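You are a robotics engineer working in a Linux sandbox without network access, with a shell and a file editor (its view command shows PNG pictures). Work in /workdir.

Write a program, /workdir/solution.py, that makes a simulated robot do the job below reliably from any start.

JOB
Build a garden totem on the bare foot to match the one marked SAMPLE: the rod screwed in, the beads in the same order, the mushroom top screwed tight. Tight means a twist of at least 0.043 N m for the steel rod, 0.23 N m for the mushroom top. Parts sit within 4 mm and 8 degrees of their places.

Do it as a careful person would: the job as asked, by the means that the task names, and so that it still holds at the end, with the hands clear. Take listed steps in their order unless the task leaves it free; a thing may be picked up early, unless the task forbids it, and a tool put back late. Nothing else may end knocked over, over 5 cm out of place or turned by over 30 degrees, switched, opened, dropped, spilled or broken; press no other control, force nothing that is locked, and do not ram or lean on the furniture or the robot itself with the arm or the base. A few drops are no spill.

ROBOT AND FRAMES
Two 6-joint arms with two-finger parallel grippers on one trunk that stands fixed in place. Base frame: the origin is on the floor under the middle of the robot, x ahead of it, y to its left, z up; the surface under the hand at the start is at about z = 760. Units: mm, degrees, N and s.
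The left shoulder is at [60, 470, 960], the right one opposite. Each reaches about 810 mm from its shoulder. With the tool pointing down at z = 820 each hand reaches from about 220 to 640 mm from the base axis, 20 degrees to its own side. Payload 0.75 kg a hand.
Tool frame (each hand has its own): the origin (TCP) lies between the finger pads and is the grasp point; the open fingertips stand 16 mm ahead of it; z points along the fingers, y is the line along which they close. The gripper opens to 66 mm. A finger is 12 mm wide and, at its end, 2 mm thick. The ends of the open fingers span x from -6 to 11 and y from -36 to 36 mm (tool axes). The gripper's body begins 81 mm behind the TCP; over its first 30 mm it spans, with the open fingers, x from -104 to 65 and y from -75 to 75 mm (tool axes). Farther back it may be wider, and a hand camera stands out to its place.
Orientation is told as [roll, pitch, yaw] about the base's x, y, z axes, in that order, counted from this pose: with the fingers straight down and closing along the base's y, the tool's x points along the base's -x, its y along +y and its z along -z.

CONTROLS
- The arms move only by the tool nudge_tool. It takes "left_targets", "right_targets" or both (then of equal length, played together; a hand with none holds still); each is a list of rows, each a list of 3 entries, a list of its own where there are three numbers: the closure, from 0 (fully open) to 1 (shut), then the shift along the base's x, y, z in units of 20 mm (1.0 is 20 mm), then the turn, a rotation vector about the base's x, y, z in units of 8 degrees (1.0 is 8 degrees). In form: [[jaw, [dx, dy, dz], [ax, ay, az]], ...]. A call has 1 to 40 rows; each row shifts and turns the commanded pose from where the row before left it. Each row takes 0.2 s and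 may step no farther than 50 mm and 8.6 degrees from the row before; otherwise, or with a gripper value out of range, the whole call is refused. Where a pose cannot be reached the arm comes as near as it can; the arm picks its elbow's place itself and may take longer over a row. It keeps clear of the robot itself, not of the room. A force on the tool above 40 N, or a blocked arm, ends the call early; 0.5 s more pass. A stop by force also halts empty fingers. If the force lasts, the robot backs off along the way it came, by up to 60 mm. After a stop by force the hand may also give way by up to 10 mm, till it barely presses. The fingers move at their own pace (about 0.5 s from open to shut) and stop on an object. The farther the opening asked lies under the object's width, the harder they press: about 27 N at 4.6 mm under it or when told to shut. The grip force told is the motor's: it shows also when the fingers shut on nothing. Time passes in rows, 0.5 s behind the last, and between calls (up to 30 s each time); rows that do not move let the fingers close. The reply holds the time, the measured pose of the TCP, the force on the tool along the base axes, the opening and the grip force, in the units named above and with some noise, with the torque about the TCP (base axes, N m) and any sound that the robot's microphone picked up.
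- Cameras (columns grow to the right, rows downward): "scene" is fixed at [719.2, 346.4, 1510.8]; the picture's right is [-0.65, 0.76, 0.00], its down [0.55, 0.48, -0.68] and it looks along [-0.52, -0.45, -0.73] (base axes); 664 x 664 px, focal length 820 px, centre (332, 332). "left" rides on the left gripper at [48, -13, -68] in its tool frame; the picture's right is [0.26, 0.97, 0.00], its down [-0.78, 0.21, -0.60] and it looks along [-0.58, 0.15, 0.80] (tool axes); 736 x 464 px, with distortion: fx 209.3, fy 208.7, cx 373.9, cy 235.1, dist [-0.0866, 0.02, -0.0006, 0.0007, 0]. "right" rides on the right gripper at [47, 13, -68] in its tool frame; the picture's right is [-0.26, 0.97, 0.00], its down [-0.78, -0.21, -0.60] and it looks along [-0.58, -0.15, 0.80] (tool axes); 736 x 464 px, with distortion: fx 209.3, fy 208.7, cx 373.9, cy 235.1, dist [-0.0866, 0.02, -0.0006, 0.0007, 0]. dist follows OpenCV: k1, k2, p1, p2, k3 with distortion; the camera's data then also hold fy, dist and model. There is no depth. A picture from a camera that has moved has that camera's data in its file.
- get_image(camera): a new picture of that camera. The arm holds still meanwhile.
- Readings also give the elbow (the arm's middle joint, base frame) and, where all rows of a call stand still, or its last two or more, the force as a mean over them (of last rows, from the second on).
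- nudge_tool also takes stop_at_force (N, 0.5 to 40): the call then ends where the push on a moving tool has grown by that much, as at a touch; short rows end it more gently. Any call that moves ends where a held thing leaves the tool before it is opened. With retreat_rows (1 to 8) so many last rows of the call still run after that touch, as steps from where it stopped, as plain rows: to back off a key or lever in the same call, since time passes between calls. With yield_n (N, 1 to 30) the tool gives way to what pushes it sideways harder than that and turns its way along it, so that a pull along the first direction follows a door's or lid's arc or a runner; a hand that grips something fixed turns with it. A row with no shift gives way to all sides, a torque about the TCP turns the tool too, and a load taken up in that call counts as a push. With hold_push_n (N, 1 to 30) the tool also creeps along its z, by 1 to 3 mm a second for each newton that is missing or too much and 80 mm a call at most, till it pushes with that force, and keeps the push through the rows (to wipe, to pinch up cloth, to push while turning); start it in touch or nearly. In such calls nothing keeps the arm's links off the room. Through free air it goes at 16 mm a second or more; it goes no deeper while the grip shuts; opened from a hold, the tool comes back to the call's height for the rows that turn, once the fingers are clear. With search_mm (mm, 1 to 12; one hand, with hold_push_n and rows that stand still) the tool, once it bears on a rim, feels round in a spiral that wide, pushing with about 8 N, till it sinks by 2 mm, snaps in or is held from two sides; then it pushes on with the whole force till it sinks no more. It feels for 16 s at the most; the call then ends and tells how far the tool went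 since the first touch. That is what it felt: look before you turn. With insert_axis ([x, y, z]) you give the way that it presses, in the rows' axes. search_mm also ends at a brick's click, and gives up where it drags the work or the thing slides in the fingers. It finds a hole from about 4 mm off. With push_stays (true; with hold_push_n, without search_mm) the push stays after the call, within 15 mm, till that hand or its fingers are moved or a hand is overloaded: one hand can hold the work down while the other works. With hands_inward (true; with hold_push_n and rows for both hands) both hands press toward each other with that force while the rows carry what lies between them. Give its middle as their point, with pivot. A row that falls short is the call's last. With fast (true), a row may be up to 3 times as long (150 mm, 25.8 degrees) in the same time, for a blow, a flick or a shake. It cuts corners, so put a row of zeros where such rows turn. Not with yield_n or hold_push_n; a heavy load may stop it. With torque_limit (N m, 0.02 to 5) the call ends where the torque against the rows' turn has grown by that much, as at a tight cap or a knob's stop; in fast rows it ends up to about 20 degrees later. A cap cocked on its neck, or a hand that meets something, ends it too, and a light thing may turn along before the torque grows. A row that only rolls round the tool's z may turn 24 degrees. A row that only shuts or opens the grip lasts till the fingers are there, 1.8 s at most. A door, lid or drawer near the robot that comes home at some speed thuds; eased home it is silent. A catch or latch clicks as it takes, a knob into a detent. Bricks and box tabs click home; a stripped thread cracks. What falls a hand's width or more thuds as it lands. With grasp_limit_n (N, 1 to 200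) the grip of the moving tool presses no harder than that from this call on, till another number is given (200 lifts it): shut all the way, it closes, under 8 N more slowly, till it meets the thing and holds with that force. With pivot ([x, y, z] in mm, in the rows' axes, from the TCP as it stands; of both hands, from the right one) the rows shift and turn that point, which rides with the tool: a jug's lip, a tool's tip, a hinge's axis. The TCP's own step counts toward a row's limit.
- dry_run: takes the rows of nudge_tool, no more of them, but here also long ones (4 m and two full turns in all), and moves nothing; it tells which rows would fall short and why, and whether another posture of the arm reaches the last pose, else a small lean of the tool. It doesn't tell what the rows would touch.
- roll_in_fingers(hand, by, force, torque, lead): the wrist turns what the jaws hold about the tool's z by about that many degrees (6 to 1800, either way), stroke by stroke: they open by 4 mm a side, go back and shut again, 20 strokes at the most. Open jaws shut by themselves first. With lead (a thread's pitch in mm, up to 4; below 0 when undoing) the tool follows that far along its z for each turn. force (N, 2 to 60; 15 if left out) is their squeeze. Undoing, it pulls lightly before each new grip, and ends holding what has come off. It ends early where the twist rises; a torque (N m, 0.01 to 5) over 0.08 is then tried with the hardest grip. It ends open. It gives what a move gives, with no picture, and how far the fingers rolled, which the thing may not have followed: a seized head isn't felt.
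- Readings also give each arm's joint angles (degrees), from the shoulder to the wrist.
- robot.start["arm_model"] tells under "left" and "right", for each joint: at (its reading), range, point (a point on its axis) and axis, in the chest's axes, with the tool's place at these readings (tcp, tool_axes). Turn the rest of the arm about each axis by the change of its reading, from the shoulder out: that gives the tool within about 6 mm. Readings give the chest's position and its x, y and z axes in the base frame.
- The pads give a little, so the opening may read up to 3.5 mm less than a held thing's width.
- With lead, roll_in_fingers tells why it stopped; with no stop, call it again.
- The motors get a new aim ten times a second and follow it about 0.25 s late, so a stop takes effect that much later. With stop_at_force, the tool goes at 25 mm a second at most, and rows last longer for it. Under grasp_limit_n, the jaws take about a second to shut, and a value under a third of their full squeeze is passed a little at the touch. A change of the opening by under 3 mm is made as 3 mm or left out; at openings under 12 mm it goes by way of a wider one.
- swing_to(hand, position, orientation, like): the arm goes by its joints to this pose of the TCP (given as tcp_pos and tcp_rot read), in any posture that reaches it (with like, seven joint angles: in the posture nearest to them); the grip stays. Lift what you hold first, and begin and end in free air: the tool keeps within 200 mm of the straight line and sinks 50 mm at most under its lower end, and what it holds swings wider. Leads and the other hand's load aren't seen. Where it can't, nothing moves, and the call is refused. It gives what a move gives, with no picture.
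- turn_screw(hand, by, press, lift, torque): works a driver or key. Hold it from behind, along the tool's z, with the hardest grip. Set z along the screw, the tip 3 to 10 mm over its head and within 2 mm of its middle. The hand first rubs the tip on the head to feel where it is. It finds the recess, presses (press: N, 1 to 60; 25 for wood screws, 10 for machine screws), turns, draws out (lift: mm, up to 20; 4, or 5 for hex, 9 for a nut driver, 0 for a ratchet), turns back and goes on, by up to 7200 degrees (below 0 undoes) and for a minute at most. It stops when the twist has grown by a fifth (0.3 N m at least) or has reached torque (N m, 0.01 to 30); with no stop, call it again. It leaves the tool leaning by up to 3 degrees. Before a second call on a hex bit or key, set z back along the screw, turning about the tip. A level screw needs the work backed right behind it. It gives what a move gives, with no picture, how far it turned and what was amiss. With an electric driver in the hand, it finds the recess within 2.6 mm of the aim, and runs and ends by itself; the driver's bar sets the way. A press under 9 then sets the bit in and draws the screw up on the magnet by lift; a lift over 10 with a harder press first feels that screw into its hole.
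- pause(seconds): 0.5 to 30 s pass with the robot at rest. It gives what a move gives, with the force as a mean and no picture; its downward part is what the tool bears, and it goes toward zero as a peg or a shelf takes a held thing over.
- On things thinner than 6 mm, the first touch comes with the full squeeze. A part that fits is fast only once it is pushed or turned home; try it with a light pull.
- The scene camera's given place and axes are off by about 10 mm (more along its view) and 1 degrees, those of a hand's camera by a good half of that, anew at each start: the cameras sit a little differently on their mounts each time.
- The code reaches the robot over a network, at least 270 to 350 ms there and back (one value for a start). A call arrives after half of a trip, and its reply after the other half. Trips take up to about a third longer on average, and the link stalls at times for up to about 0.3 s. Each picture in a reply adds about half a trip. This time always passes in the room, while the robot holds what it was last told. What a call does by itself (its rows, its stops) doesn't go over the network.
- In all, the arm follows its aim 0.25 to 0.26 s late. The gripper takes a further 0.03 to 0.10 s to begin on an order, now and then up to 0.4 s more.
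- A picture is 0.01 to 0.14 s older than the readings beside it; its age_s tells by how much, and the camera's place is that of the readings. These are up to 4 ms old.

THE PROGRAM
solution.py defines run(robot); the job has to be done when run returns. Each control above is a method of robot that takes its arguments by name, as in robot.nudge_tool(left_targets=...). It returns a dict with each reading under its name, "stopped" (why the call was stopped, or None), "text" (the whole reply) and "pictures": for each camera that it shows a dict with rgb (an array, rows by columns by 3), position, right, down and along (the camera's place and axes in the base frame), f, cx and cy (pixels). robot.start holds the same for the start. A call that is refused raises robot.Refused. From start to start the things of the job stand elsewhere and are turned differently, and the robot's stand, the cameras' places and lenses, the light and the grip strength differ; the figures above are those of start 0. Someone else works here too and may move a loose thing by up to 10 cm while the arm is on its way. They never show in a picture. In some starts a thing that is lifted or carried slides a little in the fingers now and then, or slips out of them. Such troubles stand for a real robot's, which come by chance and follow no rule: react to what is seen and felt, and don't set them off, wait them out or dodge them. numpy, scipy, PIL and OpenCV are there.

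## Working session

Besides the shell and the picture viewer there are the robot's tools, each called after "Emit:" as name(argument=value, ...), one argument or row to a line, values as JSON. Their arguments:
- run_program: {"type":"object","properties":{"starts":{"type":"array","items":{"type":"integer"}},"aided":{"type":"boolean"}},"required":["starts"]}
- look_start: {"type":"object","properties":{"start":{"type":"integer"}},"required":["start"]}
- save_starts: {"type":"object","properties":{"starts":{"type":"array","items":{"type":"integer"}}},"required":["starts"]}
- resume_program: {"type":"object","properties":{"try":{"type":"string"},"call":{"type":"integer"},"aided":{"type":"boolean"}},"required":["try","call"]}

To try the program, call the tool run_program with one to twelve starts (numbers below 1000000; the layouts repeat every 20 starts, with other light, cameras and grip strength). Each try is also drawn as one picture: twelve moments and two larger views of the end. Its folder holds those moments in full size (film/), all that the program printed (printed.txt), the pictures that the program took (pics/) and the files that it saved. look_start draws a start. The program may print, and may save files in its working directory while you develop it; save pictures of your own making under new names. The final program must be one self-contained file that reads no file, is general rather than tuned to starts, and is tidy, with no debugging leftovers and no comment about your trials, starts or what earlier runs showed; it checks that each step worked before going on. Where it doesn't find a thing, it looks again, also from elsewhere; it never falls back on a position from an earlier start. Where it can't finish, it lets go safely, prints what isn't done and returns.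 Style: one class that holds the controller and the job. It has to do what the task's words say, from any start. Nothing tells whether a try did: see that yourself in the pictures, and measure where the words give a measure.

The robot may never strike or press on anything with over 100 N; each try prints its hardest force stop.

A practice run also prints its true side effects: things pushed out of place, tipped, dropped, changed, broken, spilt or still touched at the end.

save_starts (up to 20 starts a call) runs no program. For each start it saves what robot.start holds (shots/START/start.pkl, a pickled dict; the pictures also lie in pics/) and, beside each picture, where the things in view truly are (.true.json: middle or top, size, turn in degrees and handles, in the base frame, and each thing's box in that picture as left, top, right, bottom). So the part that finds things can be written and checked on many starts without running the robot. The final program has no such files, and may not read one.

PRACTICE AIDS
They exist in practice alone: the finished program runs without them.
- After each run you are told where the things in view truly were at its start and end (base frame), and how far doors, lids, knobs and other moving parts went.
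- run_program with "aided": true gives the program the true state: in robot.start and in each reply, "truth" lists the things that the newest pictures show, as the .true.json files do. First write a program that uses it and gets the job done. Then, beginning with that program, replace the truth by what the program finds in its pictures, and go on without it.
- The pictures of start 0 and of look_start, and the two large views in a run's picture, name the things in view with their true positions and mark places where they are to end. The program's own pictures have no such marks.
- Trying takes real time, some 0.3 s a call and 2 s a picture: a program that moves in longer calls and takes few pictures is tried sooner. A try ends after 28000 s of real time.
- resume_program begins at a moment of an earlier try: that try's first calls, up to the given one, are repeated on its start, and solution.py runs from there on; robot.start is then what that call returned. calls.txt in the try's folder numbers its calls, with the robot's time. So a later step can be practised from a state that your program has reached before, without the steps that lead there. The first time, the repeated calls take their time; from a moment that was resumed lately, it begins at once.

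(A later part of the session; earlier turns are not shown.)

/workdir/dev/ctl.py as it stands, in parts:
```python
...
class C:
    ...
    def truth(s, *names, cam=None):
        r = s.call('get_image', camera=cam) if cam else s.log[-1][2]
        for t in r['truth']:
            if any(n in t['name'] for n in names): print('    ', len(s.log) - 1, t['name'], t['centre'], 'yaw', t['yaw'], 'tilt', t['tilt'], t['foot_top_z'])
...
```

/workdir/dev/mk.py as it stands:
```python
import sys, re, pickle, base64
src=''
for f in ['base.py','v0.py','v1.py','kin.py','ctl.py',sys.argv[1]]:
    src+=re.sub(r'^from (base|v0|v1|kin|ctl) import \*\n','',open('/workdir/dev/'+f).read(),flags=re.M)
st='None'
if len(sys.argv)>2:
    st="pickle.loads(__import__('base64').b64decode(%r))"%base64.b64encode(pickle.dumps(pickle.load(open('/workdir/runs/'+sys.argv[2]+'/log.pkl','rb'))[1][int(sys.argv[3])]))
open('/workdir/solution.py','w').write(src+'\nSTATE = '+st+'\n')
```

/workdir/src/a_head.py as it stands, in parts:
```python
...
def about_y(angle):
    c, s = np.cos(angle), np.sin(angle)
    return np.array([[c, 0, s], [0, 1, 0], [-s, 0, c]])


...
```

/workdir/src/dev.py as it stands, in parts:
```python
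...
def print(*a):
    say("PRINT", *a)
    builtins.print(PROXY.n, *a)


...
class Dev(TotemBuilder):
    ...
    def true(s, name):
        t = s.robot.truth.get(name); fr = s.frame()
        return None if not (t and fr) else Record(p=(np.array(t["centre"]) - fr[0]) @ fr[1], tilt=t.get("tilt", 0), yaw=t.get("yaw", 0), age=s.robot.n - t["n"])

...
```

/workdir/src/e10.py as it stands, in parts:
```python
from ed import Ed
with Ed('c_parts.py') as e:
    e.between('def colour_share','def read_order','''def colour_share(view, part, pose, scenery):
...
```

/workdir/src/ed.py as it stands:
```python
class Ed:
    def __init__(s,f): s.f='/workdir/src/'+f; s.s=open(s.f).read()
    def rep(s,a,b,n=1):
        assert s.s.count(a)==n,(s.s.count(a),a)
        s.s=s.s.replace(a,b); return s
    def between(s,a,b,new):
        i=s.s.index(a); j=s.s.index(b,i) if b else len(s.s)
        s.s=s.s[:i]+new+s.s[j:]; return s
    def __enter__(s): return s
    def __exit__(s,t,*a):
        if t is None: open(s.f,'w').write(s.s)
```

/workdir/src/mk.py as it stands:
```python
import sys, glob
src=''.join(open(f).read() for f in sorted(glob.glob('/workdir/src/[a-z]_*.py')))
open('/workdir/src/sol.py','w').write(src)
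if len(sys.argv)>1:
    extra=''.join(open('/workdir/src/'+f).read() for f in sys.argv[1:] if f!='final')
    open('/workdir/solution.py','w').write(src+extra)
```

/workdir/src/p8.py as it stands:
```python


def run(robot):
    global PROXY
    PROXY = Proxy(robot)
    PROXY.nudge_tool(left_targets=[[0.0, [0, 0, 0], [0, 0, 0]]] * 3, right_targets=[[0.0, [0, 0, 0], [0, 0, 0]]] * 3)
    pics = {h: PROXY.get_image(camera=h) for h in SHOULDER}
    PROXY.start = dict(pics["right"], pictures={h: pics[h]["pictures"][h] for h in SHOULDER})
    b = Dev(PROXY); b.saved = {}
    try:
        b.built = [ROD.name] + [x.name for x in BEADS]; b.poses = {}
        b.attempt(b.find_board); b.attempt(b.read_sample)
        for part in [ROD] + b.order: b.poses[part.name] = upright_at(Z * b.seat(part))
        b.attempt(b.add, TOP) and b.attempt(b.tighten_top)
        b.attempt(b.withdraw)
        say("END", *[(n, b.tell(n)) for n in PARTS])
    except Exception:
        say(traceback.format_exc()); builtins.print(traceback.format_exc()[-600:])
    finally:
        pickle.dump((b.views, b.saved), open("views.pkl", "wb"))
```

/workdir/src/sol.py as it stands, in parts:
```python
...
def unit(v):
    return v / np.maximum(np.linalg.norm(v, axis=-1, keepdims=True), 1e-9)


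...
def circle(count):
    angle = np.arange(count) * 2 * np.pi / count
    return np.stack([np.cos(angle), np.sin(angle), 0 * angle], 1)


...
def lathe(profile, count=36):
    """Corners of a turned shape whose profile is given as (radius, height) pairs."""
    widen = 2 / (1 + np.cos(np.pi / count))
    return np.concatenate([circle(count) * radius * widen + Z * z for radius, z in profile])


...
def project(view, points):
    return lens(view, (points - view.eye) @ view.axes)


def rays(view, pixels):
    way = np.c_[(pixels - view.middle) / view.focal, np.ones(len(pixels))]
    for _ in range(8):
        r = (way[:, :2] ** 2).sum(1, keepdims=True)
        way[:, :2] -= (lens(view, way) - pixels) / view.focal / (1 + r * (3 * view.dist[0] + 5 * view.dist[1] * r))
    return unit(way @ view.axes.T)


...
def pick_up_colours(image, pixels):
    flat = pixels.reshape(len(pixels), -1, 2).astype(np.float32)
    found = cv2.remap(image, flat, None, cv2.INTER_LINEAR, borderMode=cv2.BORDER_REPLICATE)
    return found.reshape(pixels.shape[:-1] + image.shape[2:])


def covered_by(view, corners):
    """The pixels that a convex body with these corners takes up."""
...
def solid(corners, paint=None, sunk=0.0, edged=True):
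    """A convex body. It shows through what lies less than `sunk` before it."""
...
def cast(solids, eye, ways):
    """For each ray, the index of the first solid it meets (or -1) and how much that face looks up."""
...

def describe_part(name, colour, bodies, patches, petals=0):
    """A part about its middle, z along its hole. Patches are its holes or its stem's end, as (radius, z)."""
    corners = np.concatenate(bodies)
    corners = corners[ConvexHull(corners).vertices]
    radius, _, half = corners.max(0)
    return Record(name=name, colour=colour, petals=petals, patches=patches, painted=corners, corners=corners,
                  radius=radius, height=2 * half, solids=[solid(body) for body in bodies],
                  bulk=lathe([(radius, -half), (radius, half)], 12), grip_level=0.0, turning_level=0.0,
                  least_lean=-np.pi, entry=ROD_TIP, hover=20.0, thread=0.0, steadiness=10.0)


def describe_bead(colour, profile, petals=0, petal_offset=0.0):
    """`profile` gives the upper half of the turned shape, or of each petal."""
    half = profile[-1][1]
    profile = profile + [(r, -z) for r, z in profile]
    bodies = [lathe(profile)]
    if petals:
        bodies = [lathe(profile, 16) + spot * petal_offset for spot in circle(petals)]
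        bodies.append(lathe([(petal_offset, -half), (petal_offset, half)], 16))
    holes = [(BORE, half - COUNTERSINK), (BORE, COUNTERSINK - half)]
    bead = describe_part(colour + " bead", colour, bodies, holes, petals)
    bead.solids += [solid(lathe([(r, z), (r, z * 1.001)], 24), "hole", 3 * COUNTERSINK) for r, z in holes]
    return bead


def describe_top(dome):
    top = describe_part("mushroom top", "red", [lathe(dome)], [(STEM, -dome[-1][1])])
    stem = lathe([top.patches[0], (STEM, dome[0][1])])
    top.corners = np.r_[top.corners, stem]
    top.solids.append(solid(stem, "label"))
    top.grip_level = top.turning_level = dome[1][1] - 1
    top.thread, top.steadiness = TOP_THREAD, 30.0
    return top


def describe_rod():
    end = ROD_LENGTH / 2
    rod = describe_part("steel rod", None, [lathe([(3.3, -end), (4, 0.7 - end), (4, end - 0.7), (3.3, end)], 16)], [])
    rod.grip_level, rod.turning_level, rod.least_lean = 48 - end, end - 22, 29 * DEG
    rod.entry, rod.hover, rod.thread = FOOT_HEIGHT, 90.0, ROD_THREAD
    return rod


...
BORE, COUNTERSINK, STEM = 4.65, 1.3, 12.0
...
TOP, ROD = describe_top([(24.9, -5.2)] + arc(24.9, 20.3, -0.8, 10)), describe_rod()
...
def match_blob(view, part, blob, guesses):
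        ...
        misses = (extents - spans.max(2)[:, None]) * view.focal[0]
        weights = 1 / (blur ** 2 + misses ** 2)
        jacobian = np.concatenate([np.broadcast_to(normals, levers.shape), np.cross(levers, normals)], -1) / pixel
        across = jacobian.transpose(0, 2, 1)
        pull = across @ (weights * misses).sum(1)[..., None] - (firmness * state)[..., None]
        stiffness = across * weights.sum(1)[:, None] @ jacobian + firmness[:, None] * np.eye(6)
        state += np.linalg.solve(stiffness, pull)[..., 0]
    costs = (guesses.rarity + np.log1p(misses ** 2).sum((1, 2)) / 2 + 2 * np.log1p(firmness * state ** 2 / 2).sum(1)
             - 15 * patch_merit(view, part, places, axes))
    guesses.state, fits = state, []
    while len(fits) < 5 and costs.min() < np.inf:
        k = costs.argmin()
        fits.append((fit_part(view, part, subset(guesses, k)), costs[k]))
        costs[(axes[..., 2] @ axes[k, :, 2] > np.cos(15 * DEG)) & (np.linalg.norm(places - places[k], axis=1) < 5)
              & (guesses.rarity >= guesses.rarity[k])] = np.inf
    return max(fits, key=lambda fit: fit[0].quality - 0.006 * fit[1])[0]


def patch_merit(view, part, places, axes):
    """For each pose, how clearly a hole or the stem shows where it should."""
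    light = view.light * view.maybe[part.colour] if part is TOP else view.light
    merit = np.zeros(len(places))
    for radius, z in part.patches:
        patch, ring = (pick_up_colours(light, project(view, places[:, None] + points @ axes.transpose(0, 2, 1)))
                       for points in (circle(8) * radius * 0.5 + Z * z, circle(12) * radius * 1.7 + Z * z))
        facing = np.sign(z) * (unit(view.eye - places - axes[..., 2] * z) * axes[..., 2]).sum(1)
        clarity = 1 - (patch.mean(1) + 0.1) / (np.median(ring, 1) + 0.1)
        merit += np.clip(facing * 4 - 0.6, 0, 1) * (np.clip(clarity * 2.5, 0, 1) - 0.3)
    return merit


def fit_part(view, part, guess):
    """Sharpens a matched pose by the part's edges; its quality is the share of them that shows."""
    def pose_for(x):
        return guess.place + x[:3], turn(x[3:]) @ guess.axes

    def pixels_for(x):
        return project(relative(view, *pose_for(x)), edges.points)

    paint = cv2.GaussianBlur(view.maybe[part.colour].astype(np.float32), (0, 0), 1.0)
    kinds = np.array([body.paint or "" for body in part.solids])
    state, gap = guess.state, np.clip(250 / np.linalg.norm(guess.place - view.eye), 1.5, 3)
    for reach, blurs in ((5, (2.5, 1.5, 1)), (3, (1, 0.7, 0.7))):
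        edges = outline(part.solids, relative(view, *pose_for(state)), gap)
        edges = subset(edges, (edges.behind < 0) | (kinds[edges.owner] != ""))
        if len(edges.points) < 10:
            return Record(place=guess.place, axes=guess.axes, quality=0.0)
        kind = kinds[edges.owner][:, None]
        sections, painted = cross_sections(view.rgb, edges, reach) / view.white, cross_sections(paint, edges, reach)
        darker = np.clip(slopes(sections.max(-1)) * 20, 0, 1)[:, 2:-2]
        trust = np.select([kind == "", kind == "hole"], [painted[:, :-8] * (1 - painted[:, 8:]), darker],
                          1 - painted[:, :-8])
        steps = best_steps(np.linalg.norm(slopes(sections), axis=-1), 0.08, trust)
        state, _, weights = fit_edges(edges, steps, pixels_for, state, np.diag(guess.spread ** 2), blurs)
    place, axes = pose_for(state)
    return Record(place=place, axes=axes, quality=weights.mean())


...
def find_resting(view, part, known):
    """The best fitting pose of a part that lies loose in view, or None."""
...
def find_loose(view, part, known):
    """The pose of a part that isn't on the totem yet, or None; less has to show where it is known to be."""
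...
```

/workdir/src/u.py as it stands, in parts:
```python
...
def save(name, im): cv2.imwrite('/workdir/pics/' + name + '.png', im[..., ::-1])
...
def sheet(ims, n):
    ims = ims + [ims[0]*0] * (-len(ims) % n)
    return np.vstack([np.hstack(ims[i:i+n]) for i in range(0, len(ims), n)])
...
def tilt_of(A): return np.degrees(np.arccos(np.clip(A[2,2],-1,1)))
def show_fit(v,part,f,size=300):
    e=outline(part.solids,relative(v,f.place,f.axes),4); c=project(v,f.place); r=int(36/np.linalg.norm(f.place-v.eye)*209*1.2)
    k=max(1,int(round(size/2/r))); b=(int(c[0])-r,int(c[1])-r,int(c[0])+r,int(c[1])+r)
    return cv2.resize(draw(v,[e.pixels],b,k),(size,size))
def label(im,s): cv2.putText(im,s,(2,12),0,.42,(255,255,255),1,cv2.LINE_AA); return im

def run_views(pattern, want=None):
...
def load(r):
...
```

Emit:
resume_program(
  try="037_start1000",
  call=570,
  aided=true,
)

```text
start 1000: the program crashed; ended at 1047 s after 3 calls; force stops 0; side effects: none; picture: runs/040_start1000/film.png
truly, at the start (base frame, mm): blue bead middle [305.0, -56.0, 785.0], turned 60.0 degrees; yellow bead middle [306.0, -153.0, 778.0], turned -118.0 degrees; green bead middle [484.0, -146.0, 788.0], turned -23.0 degrees; pink bead middle [303.0, 231.0, 768.0], turned 177.0 degrees; purple bead middle [450.0, 66.0, 783.0], turned -89.0 degrees; steel rod middle [415.0, -135.0, 842.0], turned -90.0 degrees; mushroom top middle [369.0, 152.0, 790.0], turned -52.0 degrees; bare totem foot middle [425.0, -50.0, 785.0], turned -90.0 degrees; totem board middle [395.0, -50.0, 780.0], turned -90.0 degrees; sample totem middle [457.0, -235.0, 866.0], turned -90.0 degrees; phone middle [659.0, 183.0, 765.0], turned -126.0 degrees
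truly, at the end (base frame, mm): blue bead middle [425.0, -50.0, 815.0], turned 47.0 degrees; yellow bead middle [426.0, -50.0, 838.0], turned -100.0 degrees; green bead middle [425.0, -51.0, 863.0], turned 81.0 degrees; pink bead middle [426.0, -49.0, 889.0], turned -153.0 degrees; purple bead middle [426.0, -49.0, 909.0], turned -99.0 degrees; steel rod middle [425.0, -50.0, 862.0], turned -58.0 degrees; mushroom top middle [434.0, 122.0, 789.0], turned -174.0 degrees; sample totem middle [457.0, -235.0, 866.0], turned -90.0 degrees
Traceback (most recent call last):
  File "solution.py", line 1916, in run
    b = Dev(PROXY); b.saved = {}
  File "solution.py", line 1072, in __init__
    mount=relative(make_view(robot.start["pictures"][hand]), *read_pose(robot.start, hand)),
                                                              ~~~~~~~~~^^^^^^^^^^^^^^^^^^^
  File "solution.py", line 199, in read_pose
    axes = Rotation.from_euler("xyz", reply[hand + "_tcp_rot"], degrees=True).as_matrix() @ DOWN
                                      ~~~~~^^^^^^^^^^^^^^^^^^^
KeyError: 'left_tcp_rot'
```

```bash
cd /workdir/src; sed -i 's/^    PROXY.nudge_tool(left_targets/    first = PROXY.nudge_tool(left_targets/; s/dict(pics\["right"\], pictures/dict(first, pictures/' p8.py; head -10 p8.py; python3 mk.py dev.py p8.py; ls /workdir/runs | tail -3
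```

```text
def run(robot):
    global PROXY
    PROXY = Proxy(robot)
    first = PROXY.nudge_tool(left_targets=[[0.0, [0, 0, 0], [0, 0, 0]]] * 3, right_targets=[[0.0, [0, 0, 0], [0, 0, 0]]] * 3)
    pics = {h: PROXY.get_image(camera=h) for h in SHOULDER}
    PROXY.start = dict(first, pictures={h: pics[h]["pictures"][h] for h in SHOULDER})
    b = Dev(PROXY); b.saved = {}
    try:
038_start1003
039_start3
040_start1000
```

Emit:
resume_program(
  try="037_start1000",
  call=570,
  aided=true,
)

```text
start 1000: the program ran to its end; ended at 1548 s after 202 calls; force stops 0; side effects: none; picture: runs/041_start1000/film.png
truly, at the start (base frame, mm): blue bead middle [305.0, -56.0, 785.0], turned 60.0 degrees; yellow bead middle [306.0, -153.0, 778.0], turned -118.0 degrees; green bead middle [484.0, -146.0, 788.0], turned -23.0 degrees; pink bead middle [303.0, 231.0, 768.0], turned 177.0 degrees; purple bead middle [450.0, 66.0, 783.0], turned -89.0 degrees; steel rod middle [415.0, -135.0, 842.0], turned -90.0 degrees; mushroom top middle [369.0, 152.0, 790.0], turned -52.0 degrees; bare totem foot middle [425.0, -50.0, 785.0], turned -90.0 degrees; totem board middle [395.0, -50.0, 780.0], turned -90.0 degrees; sample totem middle [457.0, -235.0, 866.0], turned -90.0 degrees; phone middle [659.0, 183.0, 765.0], turned -126.0 degrees
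truly, at the end (base frame, mm): blue bead middle [425.0, -50.0, 815.0], turned 47.0 degrees; yellow bead middle [426.0, -50.0, 838.0], turned -100.0 degrees; green bead middle [425.0, -51.0, 863.0], turned 81.0 degrees; pink bead middle [426.0, -49.0, 889.0], turned -153.0 degrees; purple bead middle [426.0, -49.0, 909.0], turned -99.0 degrees; steel rod middle [425.0, -50.0, 862.0], turned -58.0 degrees; mushroom top middle [434.0, 122.0, 789.0], turned -174.0 degrees; sample totem middle [457.0, -235.0, 866.0], turned -90.0 degrees
34 Trouble: the mushroom top doesn't keep still
69 Trouble: the mushroom top doesn't keep still
98 Trouble: the mushroom top doesn't keep still
132 Trouble: the mushroom top doesn't keep still
166 Trouble: the mushroom top doesn't keep still
201 Trouble: the mushroom top doesn't keep still
```

```bash
cd /workdir/runs/041_start1000; head -70 log.txt | cut -c1-260
```

```text
   3  1046 == STEP find_board
   9  1055   lock_on left view [array([420. , -52. , 770. ,   0.3]), array([420. , -52. , 770. ,   1.8]), array([420. , -52. , 770. ,  -2.9]), array([420. , -52. , 770. ,  -1.3]), array([ 428., -256.,  770.,    0.]), array([ 428. , -256. ,  770. ,    1.6]), ar
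   9  1055   lock_on right view [array([434.8, -42.6, 770. ,   0.1])] -> True 
   9  1055 == STEP read_sample
  12  1067   look right q0.41 at [ -68.4 -254.8  212.5] dq [-0.   0.  -0.   2.9 -2.4  2.6] foot [-0.  0.] cpu 0.2 | mu [-1.5 -5.4  2.5] t139/173 q0.76
  12  1067   view_spot [  32. -185.   95.] 230 0.70 0 -> view 
  12  1067 == STEP add mushroom top
  12  1067   grasp mushroom top left pose pose([  7.5 166.6  21.5] z[-0.29, -0.57, -0.77] q0.76) true [  9. 172.  19.] t173 y-174 q [-60.   57.1  63.2  45.7  85.   46.3] lean 90 lack 0.0 ease 0.6
  16  1079   look left q0.44 at [ -5.7 165.9  87.4] dq [ 0.1 -0.   0.1  0.5  0.4  0.3] foot [ 0.3 -0.1] cpu 0.4 | mu [-1.5 -0.9  2.6] t50/173 q0.78
  16  1079   approach mushroom top 0.20 -> None | true [  9. 172.  19.] t173 y-174
  16  1079   grasp mushroom top left pose pose([  7.5 171.1  21.6] z[-0.76, -0.16, 0.63] q0.78) true [  9. 172.  19.] t173 y-174 q [-52.   37.4  91.   33.3  45.9  93.4] lean 25 lack 0.0 ease 0.7
  19  1084   look left q0.51 at [  4.6 169.2  92.2] dq [ 0.1 -0.1  0.1  0.9 -0.4  0.8] foot [0.  0.2] cpu 0.2 | mu [-0.9 -0.7  5. ] t21/173 q0.74
  19  1084   approach mushroom top 0.20 -> None | true [  9. 172.  19.] t173 y-174
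  19  1084   grasp mushroom top left pose pose([  8.1 171.3  24. ] z[-0.36, -0.01, 0.93] q0.74) true [  9. 172.  19.] t173 y-174 q [-41.6  44.3  72.3  -3.5  66.9 138.4] lean 25 lack 0.0 ease 0.7
  22  1090   look left q0.46 at [  9.2 173.   95.6] dq [ 0.1 -0.1  0.1  1.  -0.3  1. ] foot [ 0.1 -0.1] cpu 0.2 | mu [-0.8 -0.7  1.2] t0/173 q0.62
  22  1090   approach mushroom top 0.30 -> None | true [  9. 172.  19.] t173 y-174
  22  1090   grasp mushroom top left pose pose([  8.2 171.3  20.2] z[-0.0, -0.0, 1.0] q0.62) true [  9. 172.  19.] t173 y-174 q [-42.9  31.7 101.9   2.6  21.7  -7. ] lean 24 lack 0.0 ease 0.9
  25  1098   look left q0.36 at [  9.3 173.   90.7] dq [ 0.1  0.  -0.   1.  -0.6  1. ] foot [-0.2 -0.2] cpu 0.2 | mu [ 1.2 -1.7  0.6] t0/173 q0.32
  27  1101   look left q0.39 at [  9.4 171.4  49.5] dq [ 0.2  0.1 -0.1  1.  -0.5  1. ] foot [-0.2  0. ] cpu 0.2 | mu [-1.1  0.5 -2.3] t112/173 q0.45
  27  1101   approach mushroom top 0.30 -> None | true [  9. 172.  19.] t173 y-174
  27  1101   grasp mushroom top left pose pose([  7.9 172.5  16.7] z[-0.75, 0.54, -0.38] q0.45) true [  9. 172.  19.] t173 y-174 q [-51.5  32.3 109.1  76.9  23.8  92.4] lean 75 lack 1.7 ease 0.4
  31  1113   look left q0.50 at [ -3.7 162.4  86.3] dq [ 0.2 -0.1  0.1  1.  -0.5  0.4] foot [0.4 0.2] cpu 0.2 | mu [ 0.1 -0.6  1.4] t0/173 q0.63
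  31  1113   approach mushroom top 0.45 -> None | true [  9. 172.  19.] t173 y-174
  31  1113   grasp mushroom top left pose pose([  9.1 171.4  20.4] z[0.0, -0.0, 1.0] q0.63) true [  9. 172.  19.] t173 y-174 q [-38.2  32.7  99.8 -25.5  27.6  45.9] lean 25 lack 0.0 ease 0.8
  34  1122   look left q0.42 at [  8.  172.4  91.7] dq [ 0.1 -0.1 -0.   1.  -0.2  0.5] foot [ 0.2 -0.1] cpu 0.2 | 
  34  1122   approach mushroom top 0.45 -> None | true [  9. 172.  19.] t173 y-174
  34  1122   pick_up mushroom top RAISED the mushroom top doesn't keep still
  34  1122 PRINT Trouble: the mushroom top doesn't keep still
  36  1126   recover -> None 
  38  1129   look left q0.57 at [-20.8  38.1 275.5] dq [ 0.2 -0.1  0.   0.9 -0.2  0.5] foot [0.2 0. ] cpu 0.1 | 
  38  1129   view_spot [  0.    0.  171.5] 190 0.44 -> view 
  38  1129   height_on_totem view mushroom top -> None | true [  9. 172.  19.] t173 y-174
  40  1133   look left q0.53 at [-16.8 202.9 217.7] dq [ 0.1 -0.1  0.   0.9 -0.3  0.4] foot [ 0. -0.] cpu 0.2 | mu [ 0.4 -1.8  0.4] t0/173 q0.53
  40  1133   view_spot [  9.1 171.4   0. ] 300 0.09 -> view 
  40  1133   grasp mushroom top left pose pose([  9.4 170.2  19.4] z[0.0, -0.0, 1.0] q0.53) true [  9. 172.  19.] t173 y-174 q [-47.8  33.5  98.6  27.1  30.  -56. ] lean 25 lack 0.0 ease 0.8
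  43  1138   look left q0.46 at [  8.7 170.6  89.6] dq [ 0.2 -0.1  0.1  1.  -0.4  0.5] foot [0.2 0.2] cpu 0.2 | 
  43  1138   approach mushroom top 0.20 -> None | true [  9. 172.  19.] t173 y-174
  45  1142   look left q0.53 at [-17.9 200.5 218. ] dq [ 0.2 -0.1  0.   0.8 -0.3  0.4] foot [-0.1 -0. ] cpu 0.2 | mu [ 0.6 -2.   0.4] t0/173 q0.51
  45  1142   view_spot [  9.4 170.2   0. ] 300 0.09 -> view 
  45  1142   grasp mushroom top left pose pose([  9.6 170.   19.4] z[0.0, -0.0, 1.0] q0.51) true [  9. 172.  19.] t173 y-174 q [-51.   37.5  90.7  31.5  44.4 -83.9] lean 25 lack 0.0 ease 0.7
  48  1149   look left q0.50 at [  8.1 169.6  89.5] dq [ 0.1 -0.1  0.1  1.  -0.3  0.4] foot [0.3 0.1] cpu 0.2 | mu [ 1.2 -0.3  0.6] t0/173 q0.34
  50  1151   look left q0.41 at [  8.4 171.3  50.3] dq [ 0.1 -0.1  0.1  1.1 -0.3  0.3] foot [0.2 0. ] cpu 0.2 | mu [-1.8 -0.3 -2.2] t110/173 q0.49
  50  1151   approach mushroom top 0.20 -> None | true [  9. 172.  19.] t173 y-174
  50  1151   grasp mushroom top left pose pose([  7.2 171.7  16.8] z[-0.93, -0.12, -0.36] q0.49) true [  9. 172.  19.] t173 y-174 q [ -59.5   40.6   99.2   73.2   49.8 -124.5] lean -59 lack 0.0 ease 0.5
  53  1156   look left q0.51 at [  4.7 169.5  87. ] dq [ 0.1 -0.1  0.1  1.2 -0.2  0.2] foot [0.3 0.1] cpu 0.2 | mu [-0.8  0.1 -2.6] t118/173 q0.45
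  55  1159   look left q0.49 at [  5.4 171.4  47.4] dq [ 0.1 -0.1  0.1  1.2 -0.2  0.4] foot [0.1 0.2] cpu 0.2 | 
  55  1159   approach mushroom top 0.30 -> None | true [  9. 172.  19.] t173 y-174
  57  1165   look left q0.54 at [-18.7 201.2 220.1] dq [ 0.1 -0.1  0.   0.9 -0.3  0.4] foot [-0. -0.] cpu 0.2 | mu [ 0.4 -1.9  0.5] t0/173 q0.53
  57  1165   view_spot [  8.2 172.1   0. ] 300 0.09 -> view 
  57  1165   grasp mushroom top left pose pose([  9.4 170.1  19.5] z[0.0, -0.0, 1.0] q0.53) true [  9. 172.  19.] t173 y-174 q [-34.6  36.3  93.  -33.2  40.6  77.3] lean 25 lack 0.0 ease 0.7
  60  1171   look left q0.44 at [  9.7 172.7  89.1] dq [ 0.1 -0.  -0.1  1.  -0.2  0.3] foot [ 0.3 -0.1] cpu 0.2 | mu [ 0.7 -0.9  0.5] t0/173 q0.35
  62  1174   look left q0.40 at [ 10.7 172.1  51.1] dq [ 0.1 -0.  -0.1  1.  -0.2  0.3] foot [ 0.5 -0.1] cpu 0.2 | mu [ 0.2  1.9 -2.1] t108/173 q0.46
  62  1174   approach mushroom top 0.30 -> None | true [  9. 172.  19.] t173 y-174
  62  1174   grasp mushroom top left pose pose([  9.2 173.9  16.9] z[-0.19, 0.93, -0.32] q0.46) true [  9. 172.  19.] t173 y-174 q [-27.9  36.4 107.7 -88.   37.6 -56.3] lean 59 lack 0.0 ease 0.5
  66  1187   look left q0.53 at [ 12.8 180.1  83.6] dq [ 0.2  0.1 -0.   0.8 -0.1  0.4] foot [ 0.4 -0. ] cpu 0.2 | mu [0.3 1.  3.4] t41/173 q0.80
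  66  1187   approach mushroom top 0.45 -> None | true [  9. 172.  19.] t173 y-174
  66  1187   grasp mushroom top left pose pose([  9.3 173.   22.4] z[0.0, 0.66, 0.75] q0.80) true [  9. 172.  19.] t173 y-174 q [ -39.4   38.7   83.7   -9.9   52.2 -125.1] lean 31 lack 0.0 ease 0.7
  69  1193   look left q0.40 at [  9.  174.2  93.1] dq [ 0.2 -0.  -0.1  0.8 -0.1  0.5] foot [0. 0.] cpu 0.2 | mu [ 0.1 -0.5  2. ] t0/173 q0.68
  69  1193   approach mushroom top 0.45 -> None | true [  9. 172.  19.] t173 y-174
  69  1193   pick_up mushroom top RAISED the mushroom top doesn't keep still
  69  1193 PRINT Trouble: the mushroom top doesn't keep still
  71  1196   recover -> None 
  73  1202   look left q0.57 at [-19.9  37.7 277.8] dq [ 0.3 -0.1 -0.1  0.8 -0.2  0.5] foot [0.1 0.1] cpu 0.1 | 
  73  1202   view_spot [  0.    0.  171.5] 190 0.44 -> view 
  73  1202   height_on_totem view mushroom top -> None | true [  9. 172.  19.] t173 y-174
  73  1202   grasp mushroom top left pose pose([  9.1 171.5  21. ] z[0.0, -0.0, 1.0] q0.68) true [  9. 172.  19.] t173 y-174 q [-33.   41.2  83.  -31.1  56.2  98.2] lean 25 lack 0.0 ease 0.7
  76  1209   look left q0.46 at [  9.  172.7  91.9] dq [ 0.1 -0.  -0.   1.  -0.2  0.3] foot [ 0.3 -0.1] cpu 0.2 | mu [-0.3 -1.3  0.5] t0/173 q0.33
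  78  1212   look left q0.44 at [  9.1 172.   50.3] dq [ 0.1 -0.   0.   0.9 -0.2  0.3] foot [ 0.5 -0.1] cpu 0.2 | mu [ 0.8  1.9 -2.2] t107/173 q0.44
  78  1212   approach mushroom top 0.20 -> None | true [  9. 172.  19.] t173 y-174
  78  1212   grasp mushroom top left pose pose([  9.8 173.9  16.8] z[0.18, 0.94, -0.29] q0.44) true [  9. 172.  19.] t173 y-174 q [-24.6  46.   86.  -58.2  62.4 -71.2] lean 59 lack 0.0 ease 0.6
```

```bash
cd /workdir/src; cat > t60.py <<'E'
from u import *
R=run_views('041_*'); ims=[]
def crop(v,f,size=240):
    return show_fit(v,TOP,f,size)
for r in R[:12]:
    v=load(r); t=r.truth['mushroom top']; true=Record(place=t['p'],axes=about_y(np.pi))
    f=find_resting(v,TOP,None)
    g=fit_part(v,TOP,Record(place=true.place,axes=true.axes,state=np.zeros(6),spread=np.array([30,30,3,.15,.15,.5])))
    m=[patch_merit(v,TOP,x.place[None],x.axes[None])[0] for x in (true,f or true)]
    print(r.tag,'fit',f and (round(tilt_of(f.axes)),round(f.quality,2)),'from truth',round(tilt_of(g.axes)),round(g.quality,2),g.place-true.place,np.round(m,2))
    ims+=[label(crop(v,g),r.tag+' from truth'),label(crop(v,f or true),'fit')]
save('a',sheet(ims,6))
E
python3 t60.py
```

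```text
041/1000:12 fit (140, np.float64(0.76)) from truth 175 0.72 [ 0.19 -0.26  0.25] [-0.27  0.  ]
041/1000:16 fit (51, np.float64(0.78)) from truth 176 0.54 [-0.23 -0.5   0.14] [0.7 0. ]
041/1000:19 fit (176, np.float64(0.69)) from truth 176 0.68 [-0.1  -0.68 -0.74] [0.7 0.7]
041/1000:22 fit (0, np.float64(0.62)) from truth 177 0.63 [ 0.03 -0.52  0.2 ] [0.7 0. ]
041/1000:25 fit (167, np.float64(0.46)) from truth 170 0.48 [-0.06 -0.19  0.2 ] [-0.3 -0.3]
041/1000:27 fit (112, np.float64(0.45)) from truth 172 0.49 [ 0.41 -0.13  0.25] [-0.3  0. ]
041/1000:31 fit (0, np.float64(0.63)) from truth 172 0.61 [-0.07 -0.61  0.17] [0.7 0. ]
041/1000:34 fit (167, np.float64(0.47)) from truth 172 0.39 [-0.51 -0.13  0.06] [-0.3 -0.3]
041/1000:38 fit None from truth 180 0.0 [0. 0. 0.] [-0.3 -0.3]
041/1000:40 fit (0, np.float64(0.53)) from truth 171 0.54 [-0.06 -1.42 -0.59] [0.7 0. ]
041/1000:43 fit (171, np.float64(0.48)) from truth 170 0.49 [-0.88  0.22  0.9 ] [-0.3 -0.3]
041/1000:45 fit (0, np.float64(0.51)) from truth 170 0.56 [ 0.08 -1.52 -0.58] [0.7 0. ]
```

View /workdir/pics/a.png

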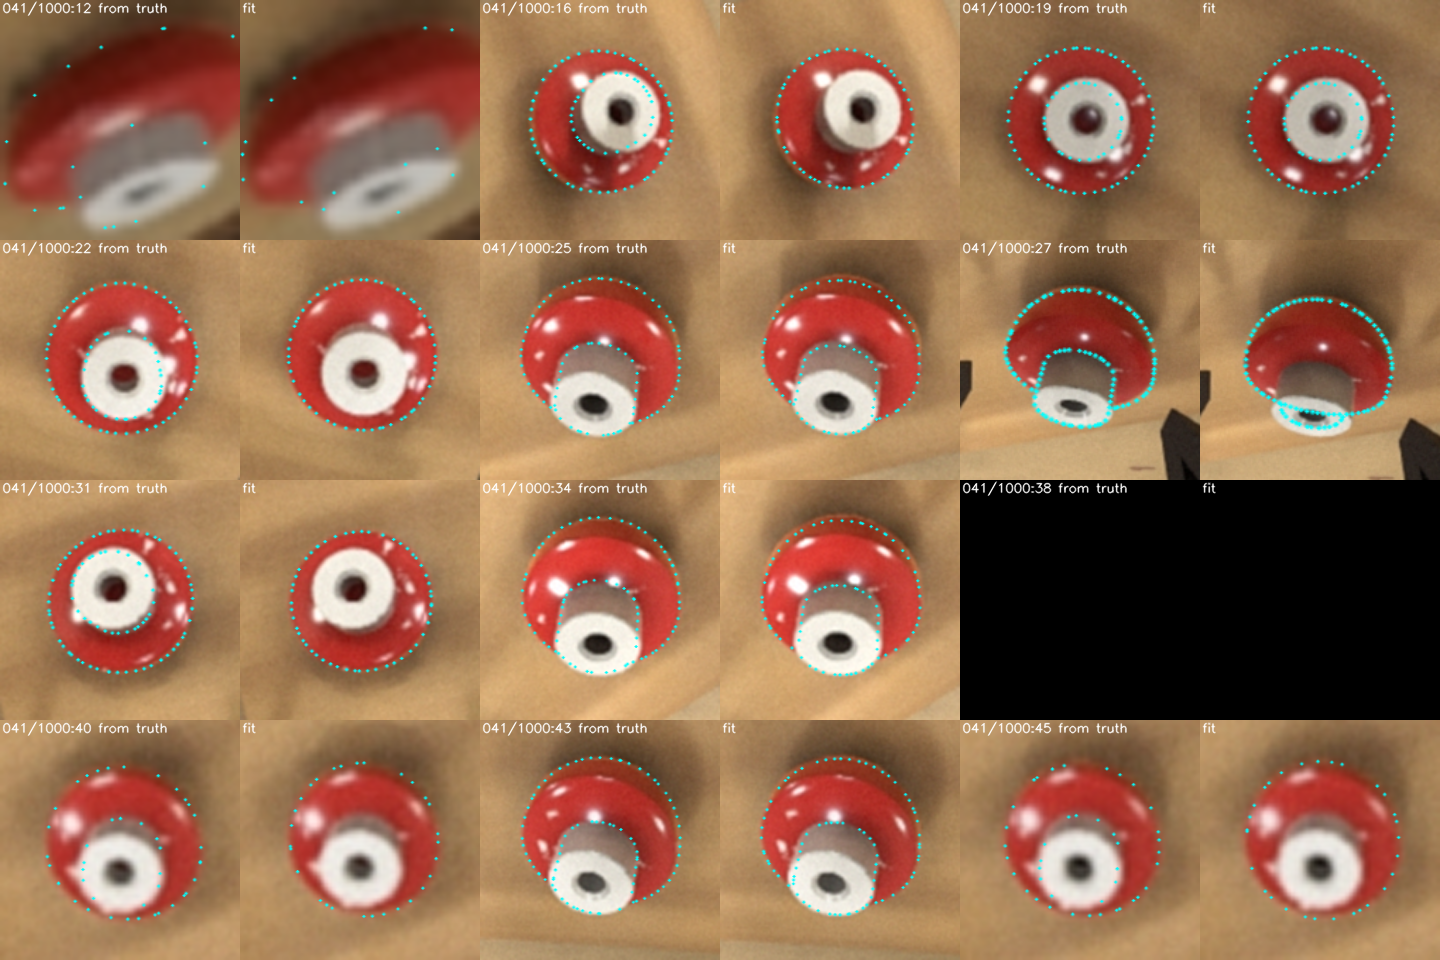

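```bash
cd /workdir/src; sed -n 1,175p b_cam.py
```

```text
# Cameras and edges

def make_view(picture):
    left, _, right = np.linalg.svd(np.array([picture[k] for k in ("right", "down", "along")], float).T)
    return Record(eye=np.array(picture["position"], float), axes=left @ right,
                  focal=np.array([picture["f"], picture.get("fy", picture["f"])]),
                  middle=np.array([picture["cx"], picture["cy"]]) - 0.5,
                  dist=np.array(picture.get("dist", [0] * 5), float),
                  rgb=picture["rgb"].astype(np.float32))


def placed(view, eye, axes):
    return Record(**{**vars(view), "eye": eye, "axes": axes})


def shifted(view, step):
    return placed(view, view.eye + step[:3], turn(step[3:6]) @ view.axes)


def relative(view, origin, axes):
    """The same view, told in the frame that has this origin and these axes."""
    return placed(view, (view.eye - origin) @ axes, axes.T @ view.axes)


def lens(view, points):
    """Pixels of points given in the camera's own axes."""
    depth = np.maximum(points[..., 2], 1e-3)
    x, y = points[..., 0] / depth, points[..., 1] / depth
    k1, k2, p1, p2, k3 = view.dist
    r = np.minimum(x * x + y * y, 25.0)
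    gain = 1 + r * (k1 + r * (k2 + r * k3))
    bent = [x * gain + 2 * p1 * x * y + p2 * (r + 2 * x * x), y * gain + p1 * (r + 2 * y * y) + 2 * p2 * x * y]
    return np.stack(bent, -1) * view.focal + view.middle


def project(view, points):
    return lens(view, (points - view.eye) @ view.axes)


def rays(view, pixels):
    way = np.c_[(pixels - view.middle) / view.focal, np.ones(len(pixels))]
    for _ in range(8):
        r = (way[:, :2] ** 2).sum(1, keepdims=True)
        way[:, :2] -= (lens(view, way) - pixels) / view.focal / (1 + r * (3 * view.dist[0] + 5 * view.dist[1] * r))
    return unit(way @ view.axes.T)


def in_picture(view, pixels, border=3):
    return ((pixels > border) & (pixels < np.array(view.rgb.shape[1::-1]) - 1 - border)).all(-1)


def pick_up_colours(image, pixels):
    flat = pixels.reshape(len(pixels), -1, 2).astype(np.float32)
    found = cv2.remap(image, flat, None, cv2.INTER_LINEAR, borderMode=cv2.BORDER_REPLICATE)
    return found.reshape(pixels.shape[:-1] + image.shape[2:])


def covered_by(view, corners):
    """The pixels that a convex body with these corners takes up."""
    mask = np.zeros(view.rgb.shape[:2], np.uint8)
    corners = corners[(corners - view.eye) @ view.axes[:, 2] > 10]
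    if len(corners):
        cv2.fillConvexPoly(mask, cv2.convexHull(project(view, corners).clip(-2000, 2000).astype(np.int32)), 1)
    return mask > 0


def tone(colour):
    """Brightness, redness against blue and greenness, all as logarithms."""
    red, green, blue = np.moveaxis(np.log(np.maximum(colour, 0) + 0.08), -1, 0)
    return np.stack([(red + green + blue) / 3, red - blue, green - (red + blue) / 2], -1)


def alike(tone_a, tone_b, sharpness=0.5):
    return np.exp(-sharpness * (((tone_a - tone_b) / TONE_SPREAD) ** 2).sum(-1))


def solid(corners, paint=None, sunk=0.0, edged=True):
    """A convex body. It shows through what lies less than `sunk` before it."""
    hull = ConvexHull(corners)
    face, k = np.nonzero(hull.neighbors > np.arange(len(hull.neighbors))[:, None])
    middle = corners.mean(0)
    return Record(ends=corners[np.stack([hull.simplices[face, (k + 1) % 3], hull.simplices[face, (k + 2) % 3]])],
                  sides=hull.equations[np.stack([face, hull.neighbors[face, k]])],
                  walls=np.unique(hull.equations.round(5), axis=0), paint=paint, sunk=sunk, edged=edged,
                  corners=corners, middle=middle, radius=np.linalg.norm(corners - middle, axis=1).max())


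def cast(solids, eye, ways):
    """For each ray, the index of the first solid it meets (or -1) and how much that face looks up."""
    nearest, which, upward = np.full(len(ways), np.inf), np.full(len(ways), -1), np.ones(len(ways))
    for index, body in enumerate(solids):
        toward = body.middle - eye
        near = np.nonzero(toward @ toward - np.maximum(ways @ toward, 0) ** 2 < body.radius ** 2)[0]
        if not len(near):
            continue
        rate = ways[near] @ body.walls[:, :3].T
        depth = -(body.walls @ np.r_[eye, 1]) / np.where(np.abs(rate) < 1e-9, 1e-9, rate)
        entering = np.where(rate < 0, depth, -np.inf)
        enter, leave = entering.max(1), np.where(rate >= 0, depth, np.inf).min(1)
        hit = (enter < leave) & (enter > 0) & (enter - body.sunk < nearest[near])
        nearest[near[hit]], which[near[hit]] = enter[hit] - body.sunk, index
        upward[near[hit]] = body.walls[entering.argmax(1)[hit], 2]
    return which, upward


def edges_at(view, points, outward, **more):
    """Those outline points that lie in the picture, with their pixels and outward normals there."""
    pixels = project(view, points)
    along = unit(project(view, points + 0.05 * np.cross(unit(points - view.eye), outward)) - pixels)
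    normals = along[:, ::-1] * [1, -1]
    normals *= np.sign(((project(view, points + 0.05 * outward) - pixels) * normals).sum(1))[:, None]
    seen = in_picture(view, pixels) & ((points - view.eye) @ view.axes[:, 2] > 10)
    return subset(Record(points=points, pixels=pixels, normals=normals, **more), seen)


def subset(edges, keep):
    return Record(**{name: value[keep] for name, value in vars(edges).items()})


def outline(solids, view, gap=3.0):
    """Points, `gap` pixels apart, on the visible outlines, with the colours expected on both sides."""
    points, outward, owner = [], [], []
    for index, body in enumerate(solids):
        facing = body.sides @ np.r_[view.eye, 1] > 0
        start, end = body.ends[:, (facing[0] != facing[1]) & body.edged]
        toward = (start + end) / 2 - view.eye
        across = np.cross(end - start, toward)
        size = np.linalg.norm(across, axis=1) / np.maximum((toward ** 2).sum(1), 900) * view.focal[0] / gap
        passed = np.r_[0, np.cumsum(size)]
        marks = np.arange(0.5, passed[-1])
        k = np.searchsorted(passed, marks) - 1
        points.append(start[k] + ((marks - passed[k]) / size[k])[:, None] * (end - start)[k])
        outward.append(unit(across[k]) * np.sign(((points[-1] - body.middle) * across[k]).sum(1))[:, None])
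        owner += [index] * len(k)
    edges = edges_at(view, np.concatenate(points), np.concatenate(outward), owner=np.array(owner, int))
    (inner, inner_up), (outer, outer_up), (beyond, _) = (
        cast(solids, view.eye, rays(view, edges.pixels + step * edges.normals)) for step in (-0.8, 0.8, 2.5))
    paints = np.array([PAINT[body.paint] for body in solids] + [PAINT[None]], float)
    edges.inside, edges.outside = (paints[which] * (SHADE + (1 - SHADE) * np.clip(up, 0, 1)[:, None])
                                   for which, up in ((inner, inner_up), (outer, outer_up)))
    edges.behind = outer
    return subset(edges, (inner == edges.owner) & (outer != inner) & (outer == beyond))


def cross_sections(image, edges, reach):
    """The picture across each edge point, in half pixels from `reach` + 2 inside to as far outside."""
    line = edges.pixels[:, None] + np.arange(-reach - 2, reach + 2.1, 0.5)[:, None] * edges.normals[:, None]
    along = edges.normals[:, None, ::-1] * [1, -1]
    return sum(pick_up_colours(image, line + k * along) for k in (-1, 0, 1)) / 3


def slopes(sections):
    return (sections[:, 4:] + 2 * sections[:, 3:-1] - 2 * sections[:, 1:-3] - sections[:, :-4]) / 4


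def best_steps(slope, full, trust):
    """Offsets and weights of the four likeliest steps in each cross section."""
    before, here, after = slope[:, 1:-3], slope[:, 2:-2], slope[:, 3:-1]
    offsets = (np.arange(here.shape[1]) - (here.shape[1] - 1) / 2) / 2
    offsets = offsets + np.clip((before - after) / np.minimum(before + after - 2 * here, -1e-9), -1, 1) / 4
    weights = np.where((here >= before) & (here > after), np.clip(here / full, 0, 1) * trust, 0)
    order = np.argsort(-weights, 1)[:, :4]
    return np.take_along_axis(offsets, order, 1), np.take_along_axis(weights, order, 1)


def fit_edges(edges, steps, pixels_for, state, prior, blurs):
    """Moves the state so that the edge points meet their steps; returns it, its covariance, the weights."""
    offsets, strengths = steps
    rows, probe = np.arange(len(offsets)), 1e-3 * np.sqrt(np.diag(prior))
    firmness = np.linalg.inv(prior)

    def offset_for(x):
        return ((pixels_for(x) - edges.pixels) * edges.normals).sum(1)

    def match(now, blur):
```

```bash
cd /workdir/src; cat > t61.py <<'E'
from u import *
import collections
R=run_views('0[234]*',lambda r:'mushroom top' in r.truth and r.truth['mushroom top']['age']==0 and r.part!='mushroom top' and 'mushroom top' not in r.built)
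c=collections.Counter((r.tag.split(':')[0],round(r.truth['mushroom top']['tilt']/5)*5,round(r.truth['mushroom top']['p'][2])) for r in R if r.truth['mushroom top']['tilt']>4)
print(len(R)); print(c)
E
python3 t61.py; ls /workdir/runs | sed 's/_.*//' | uniq -c | tr '\n' ' '; df -h /workdir | tail -1
```

```text
6872
Counter({('024/18', 130, 11): 83, ('034/218', 130, 11): 76, ('035/238', 130, 11): 76, ('020/18', 130, 11): 70, ('036/258', 130, 11): 67, ('041/1000', 175, 19): 67, ('025/58', 130, 11): 60, ('021/18', 130, 11): 14, ('025/58', 50, 22): 8, ('029/74', 50, 22): 5, ('024/18', 50, 22): 4, ('034/218', 50, 22): 4, ('035/238', 50, 22): 4, ('036/258', 50, 22): 4})
      1 002       1 003       1 004       1 005       1 006       1 007       1 008       2 009       2 010       1 011       1 012       1 013       1 014      12 015       1 016       3 017       3 018       1 019       8 020       6 021       1 022       1 023      10 024      10 025      12 029      12 030       8 031       6 032       8 033      12 034      12 035      12 036      10 037       1 038       1 039       1 040       1 041 /dev/vda        252G  8.0G   74G  10% /
```

```bash
cd /workdir/src; cat > t62.py <<'E'
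from u import *
import collections,sys
from multiprocessing import Pool
R=run_views('0[234]*',lambda r:'mushroom top' in r.truth and r.truth['mushroom top']['age']==0 and r.part!='mushroom top' and 'mushroom top' not in r.built and r.quality>.33 and r.truth['mushroom top']['p'][2]<40)
tl=lambda r:r.truth['mushroom top']['tilt']
A=[r for r in R if tl(r)>4]; A=[r for i,r in enumerate(A) if abs(tl(r)-130)>5 or i%3==0]; B=[r for r in R if tl(r)<=4][::18]
def job(r):
    try: v=load(r)
    except Exception: return None
    t=r.truth['mushroom top']; t0=time.process_time(); f=find_loose(v,TOP,None)
    return r.tag,t['tilt'],f and tilt_of(f.axes),f and f.quality,f and np.linalg.norm(f.place-t['p']),np.linalg.norm(t['p']-v.eye),time.process_time()-t0
with Pool(2) as p: O=[o for o in p.map(job,A+B,8) if o]
pickle.dump(O,open(sys.argv[1],'wb'))
for k in (0,50,130,173):
  for lo,hi in ((0,130),(130,260),(260,999)):
    o=[x for x in O if abs(x[1]-k)<10 and lo<=x[5]<hi]; s=[x for x in o if x[2] is not None]; e=np.array([abs(x[2]-x[1]) for x in s])
    print(k,lo,'n',len(o),'found',len(s),'<6:',(e<6).sum(),'6-15:',((e>=6)&(e<15)).sum(),'>15:',(e>=15).sum(),'cpu %.2f'%np.mean([x[6] for x in s] or [0]),[(x[0],round(x[2])) for x in s if abs(x[2]-x[1])>=15][:4])
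E
OMP_NUM_THREADS=1 python3 t62.py /tmp/o0.pkl
```

```text
0 0 n 23 found 11 <6: 11 6-15: 0 >15: 0 cpu 0.11 []
0 130 n 150 found 19 <6: 19 6-15: 0 >15: 0 cpu 0.10 []
0 260 n 143 found 50 <6: 50 6-15: 0 >15: 0 cpu 0.09 []
50 0 n 8 found 5 <6: 5 6-15: 0 >15: 0 cpu 0.11 []
50 130 n 4 found 4 <6: 4 6-15: 0 >15: 0 cpu 0.11 []
50 260 n 8 found 7 <6: 7 6-15: 0 >15: 0 cpu 0.09 []
130 0 n 0 found 0 <6: 0 6-15: 0 >15: 0 cpu 0.00 []
130 130 n 11 found 5 <6: 5 6-15: 0 >15: 0 cpu 0.11 []
130 260 n 119 found 45 <6: 23 6-15: 11 >15: 11 cpu 0.10 [('020/18:9', 90), ('020/18:186', 89), ('020/18:275', 109), ('020/18:331', 109)]
173 0 n 15 found 10 <6: 2 6-15: 0 >15: 8 cpu 0.10 [('041/1000:27', 112), ('041/1000:50', 111), ('041/1000:53', 120), ('041/1000:62', 108)]
173 130 n 34 found 30 <6: 9 6-15: 5 >15: 16 cpu 0.10 [('041/1000:16', 51), ('041/1000:22', 0), ('041/1000:31', 0), ('041/1000:66', 41)]
173 260 n 16 found 11 <6: 0 6-15: 0 >15: 11 cpu 0.09 [('041/1000:12', 140), ('041/1000:40', 0), ('041/1000:45', 0), ('041/1000:57', 0)]
```

```bash
cd /workdir/src; cat > e14.py <<'E'
from ed import Ed
with Ed('c_parts.py') as e:
    e.rep('''             - 15 * patch_merit(view, part, places, axes))''','''             - (stem_merit(view, blob[0], places, axes) if part is TOP else hole_merit(view, part, places, axes)))''')
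    e.between('def patch_merit','def fit_part','''def hole_merit(view, bead, places, axes):
    """For each pose of a bead, how clearly its hole shows where it should."""
    merit = np.zeros(len(places))
    for z in (COUNTERSINK - bead.height / 2, bead.height / 2 - COUNTERSINK):
        hole, ring = (pick_up_colours(view.light, project(view, places[:, None] + points @ axes.transpose(0, 2, 1)))
                      for points in (circle(8) * BORE * 0.5 + Z * z, circle(12) * BORE * 1.7 + Z * z))
        facing = np.sign(z) * (unit(view.eye - places - axes[..., 2] * z) * axes[..., 2]).sum(1)
        clarity = 1 - (hole.mean(1) + 0.1) / (np.median(ring, 1) + 0.1)
        merit += np.clip(facing * 4 - 0.6, 0, 1) * (np.clip(clarity * 2.5, 0, 1) - 0.3)
    return 15 * merit


def stem_merit(view, rim, places, axes):
    """For each pose of the top, how much of its stem covers what is pale, less what is red, within these rays."""
    pixels = np.argwhere(covered_by(view, view.eye + 100 * rim))[:, ::-1]
    pixels = pixels[np.linspace(0, len(pixels) - 1, 150).astype(int)]
    light, red = (image[pixels[:, 1], pixels[:, 0]] for image in (view.light, view.surely[TOP.colour]))
    pale, ways = np.where(red, -1, light > 0.3), rays(view, pixels)
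    return np.array([2 * pale[cast(TOP.solids, (view.eye - place) @ frame, ways @ frame)[0] == 1].sum()
                     for place, frame in zip(places, axes)])


''')
    e.rep('''def describe_part(name, colour, bodies, patches, petals=0):
    """A part about its middle, z along its hole. Patches are its holes or its stem's end, as (radius, z)."""''','''def describe_part(name, colour, bodies, petals=0):
    """A part about its middle, z along its hole."""''')
    e.rep("petals=petals, patches=patches, painted","petals=petals, painted")
    e.rep('''    holes = [(BORE, half - COUNTERSINK), (BORE, COUNTERSINK - half)]
    bead = describe_part(colour + " bead", colour, bodies, holes, petals)
    bead.solids += [solid(lathe([(r, z), (r, z * 1.001)], 24), "hole", 3 * COUNTERSINK) for r, z in holes]
''','''    bead = describe_part(colour + " bead", colour, bodies, petals)
    bead.solids += [solid(lathe([(BORE, z), (BORE, z * 1.001)], 24), "hole", 3 * COUNTERSINK)
                    for z in (half - COUNTERSINK, COUNTERSINK - half)]
''')
    e.rep('''[lathe(dome)], [(STEM, -dome[-1][1])])
    stem = lathe([top.patches[0], (STEM, dome[0][1])])''','''[lathe(dome)])
    stem = lathe([(STEM, -dome[-1][1]), (STEM, dome[0][1])])''')
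    e.rep("(3.3, end)], 16)], [])","(3.3, end)], 16)])")
E
python3 e14.py; python3 mk.py; grep -n patches sol.py; OMP_NUM_THREADS=1 python3 t62.py /tmp/o1.pkl
```

```text
647:    """For the largest patches of a colour, the rays round what surely and what maybe belongs to them."""
0 0 n 23 found 11 <6: 11 6-15: 0 >15: 0 cpu 0.17 []
0 130 n 150 found 19 <6: 19 6-15: 0 >15: 0 cpu 0.17 []
0 260 n 143 found 50 <6: 50 6-15: 0 >15: 0 cpu 0.15 []
50 0 n 8 found 5 <6: 5 6-15: 0 >15: 0 cpu 0.16 []
50 130 n 4 found 4 <6: 4 6-15: 0 >15: 0 cpu 0.15 []
50 260 n 8 found 7 <6: 7 6-15: 0 >15: 0 cpu 0.14 []
130 0 n 0 found 0 <6: 0 6-15: 0 >15: 0 cpu 0.00 []
130 130 n 11 found 5 <6: 5 6-15: 0 >15: 0 cpu 0.16 []
130 260 n 119 found 43 <6: 29 6-15: 5 >15: 9 cpu 0.15 [('020/18:9', 157), ('020/18:186', 89), ('020/18:275', 151), ('020/18:300', 149)]
173 0 n 15 found 12 <6: 12 6-15: 0 >15: 0 cpu 0.16 []
173 130 n 34 found 33 <6: 33 6-15: 0 >15: 0 cpu 0.16 []
173 260 n 16 found 11 <6: 11 6-15: 0 >15: 0 cpu 0.15 []
```

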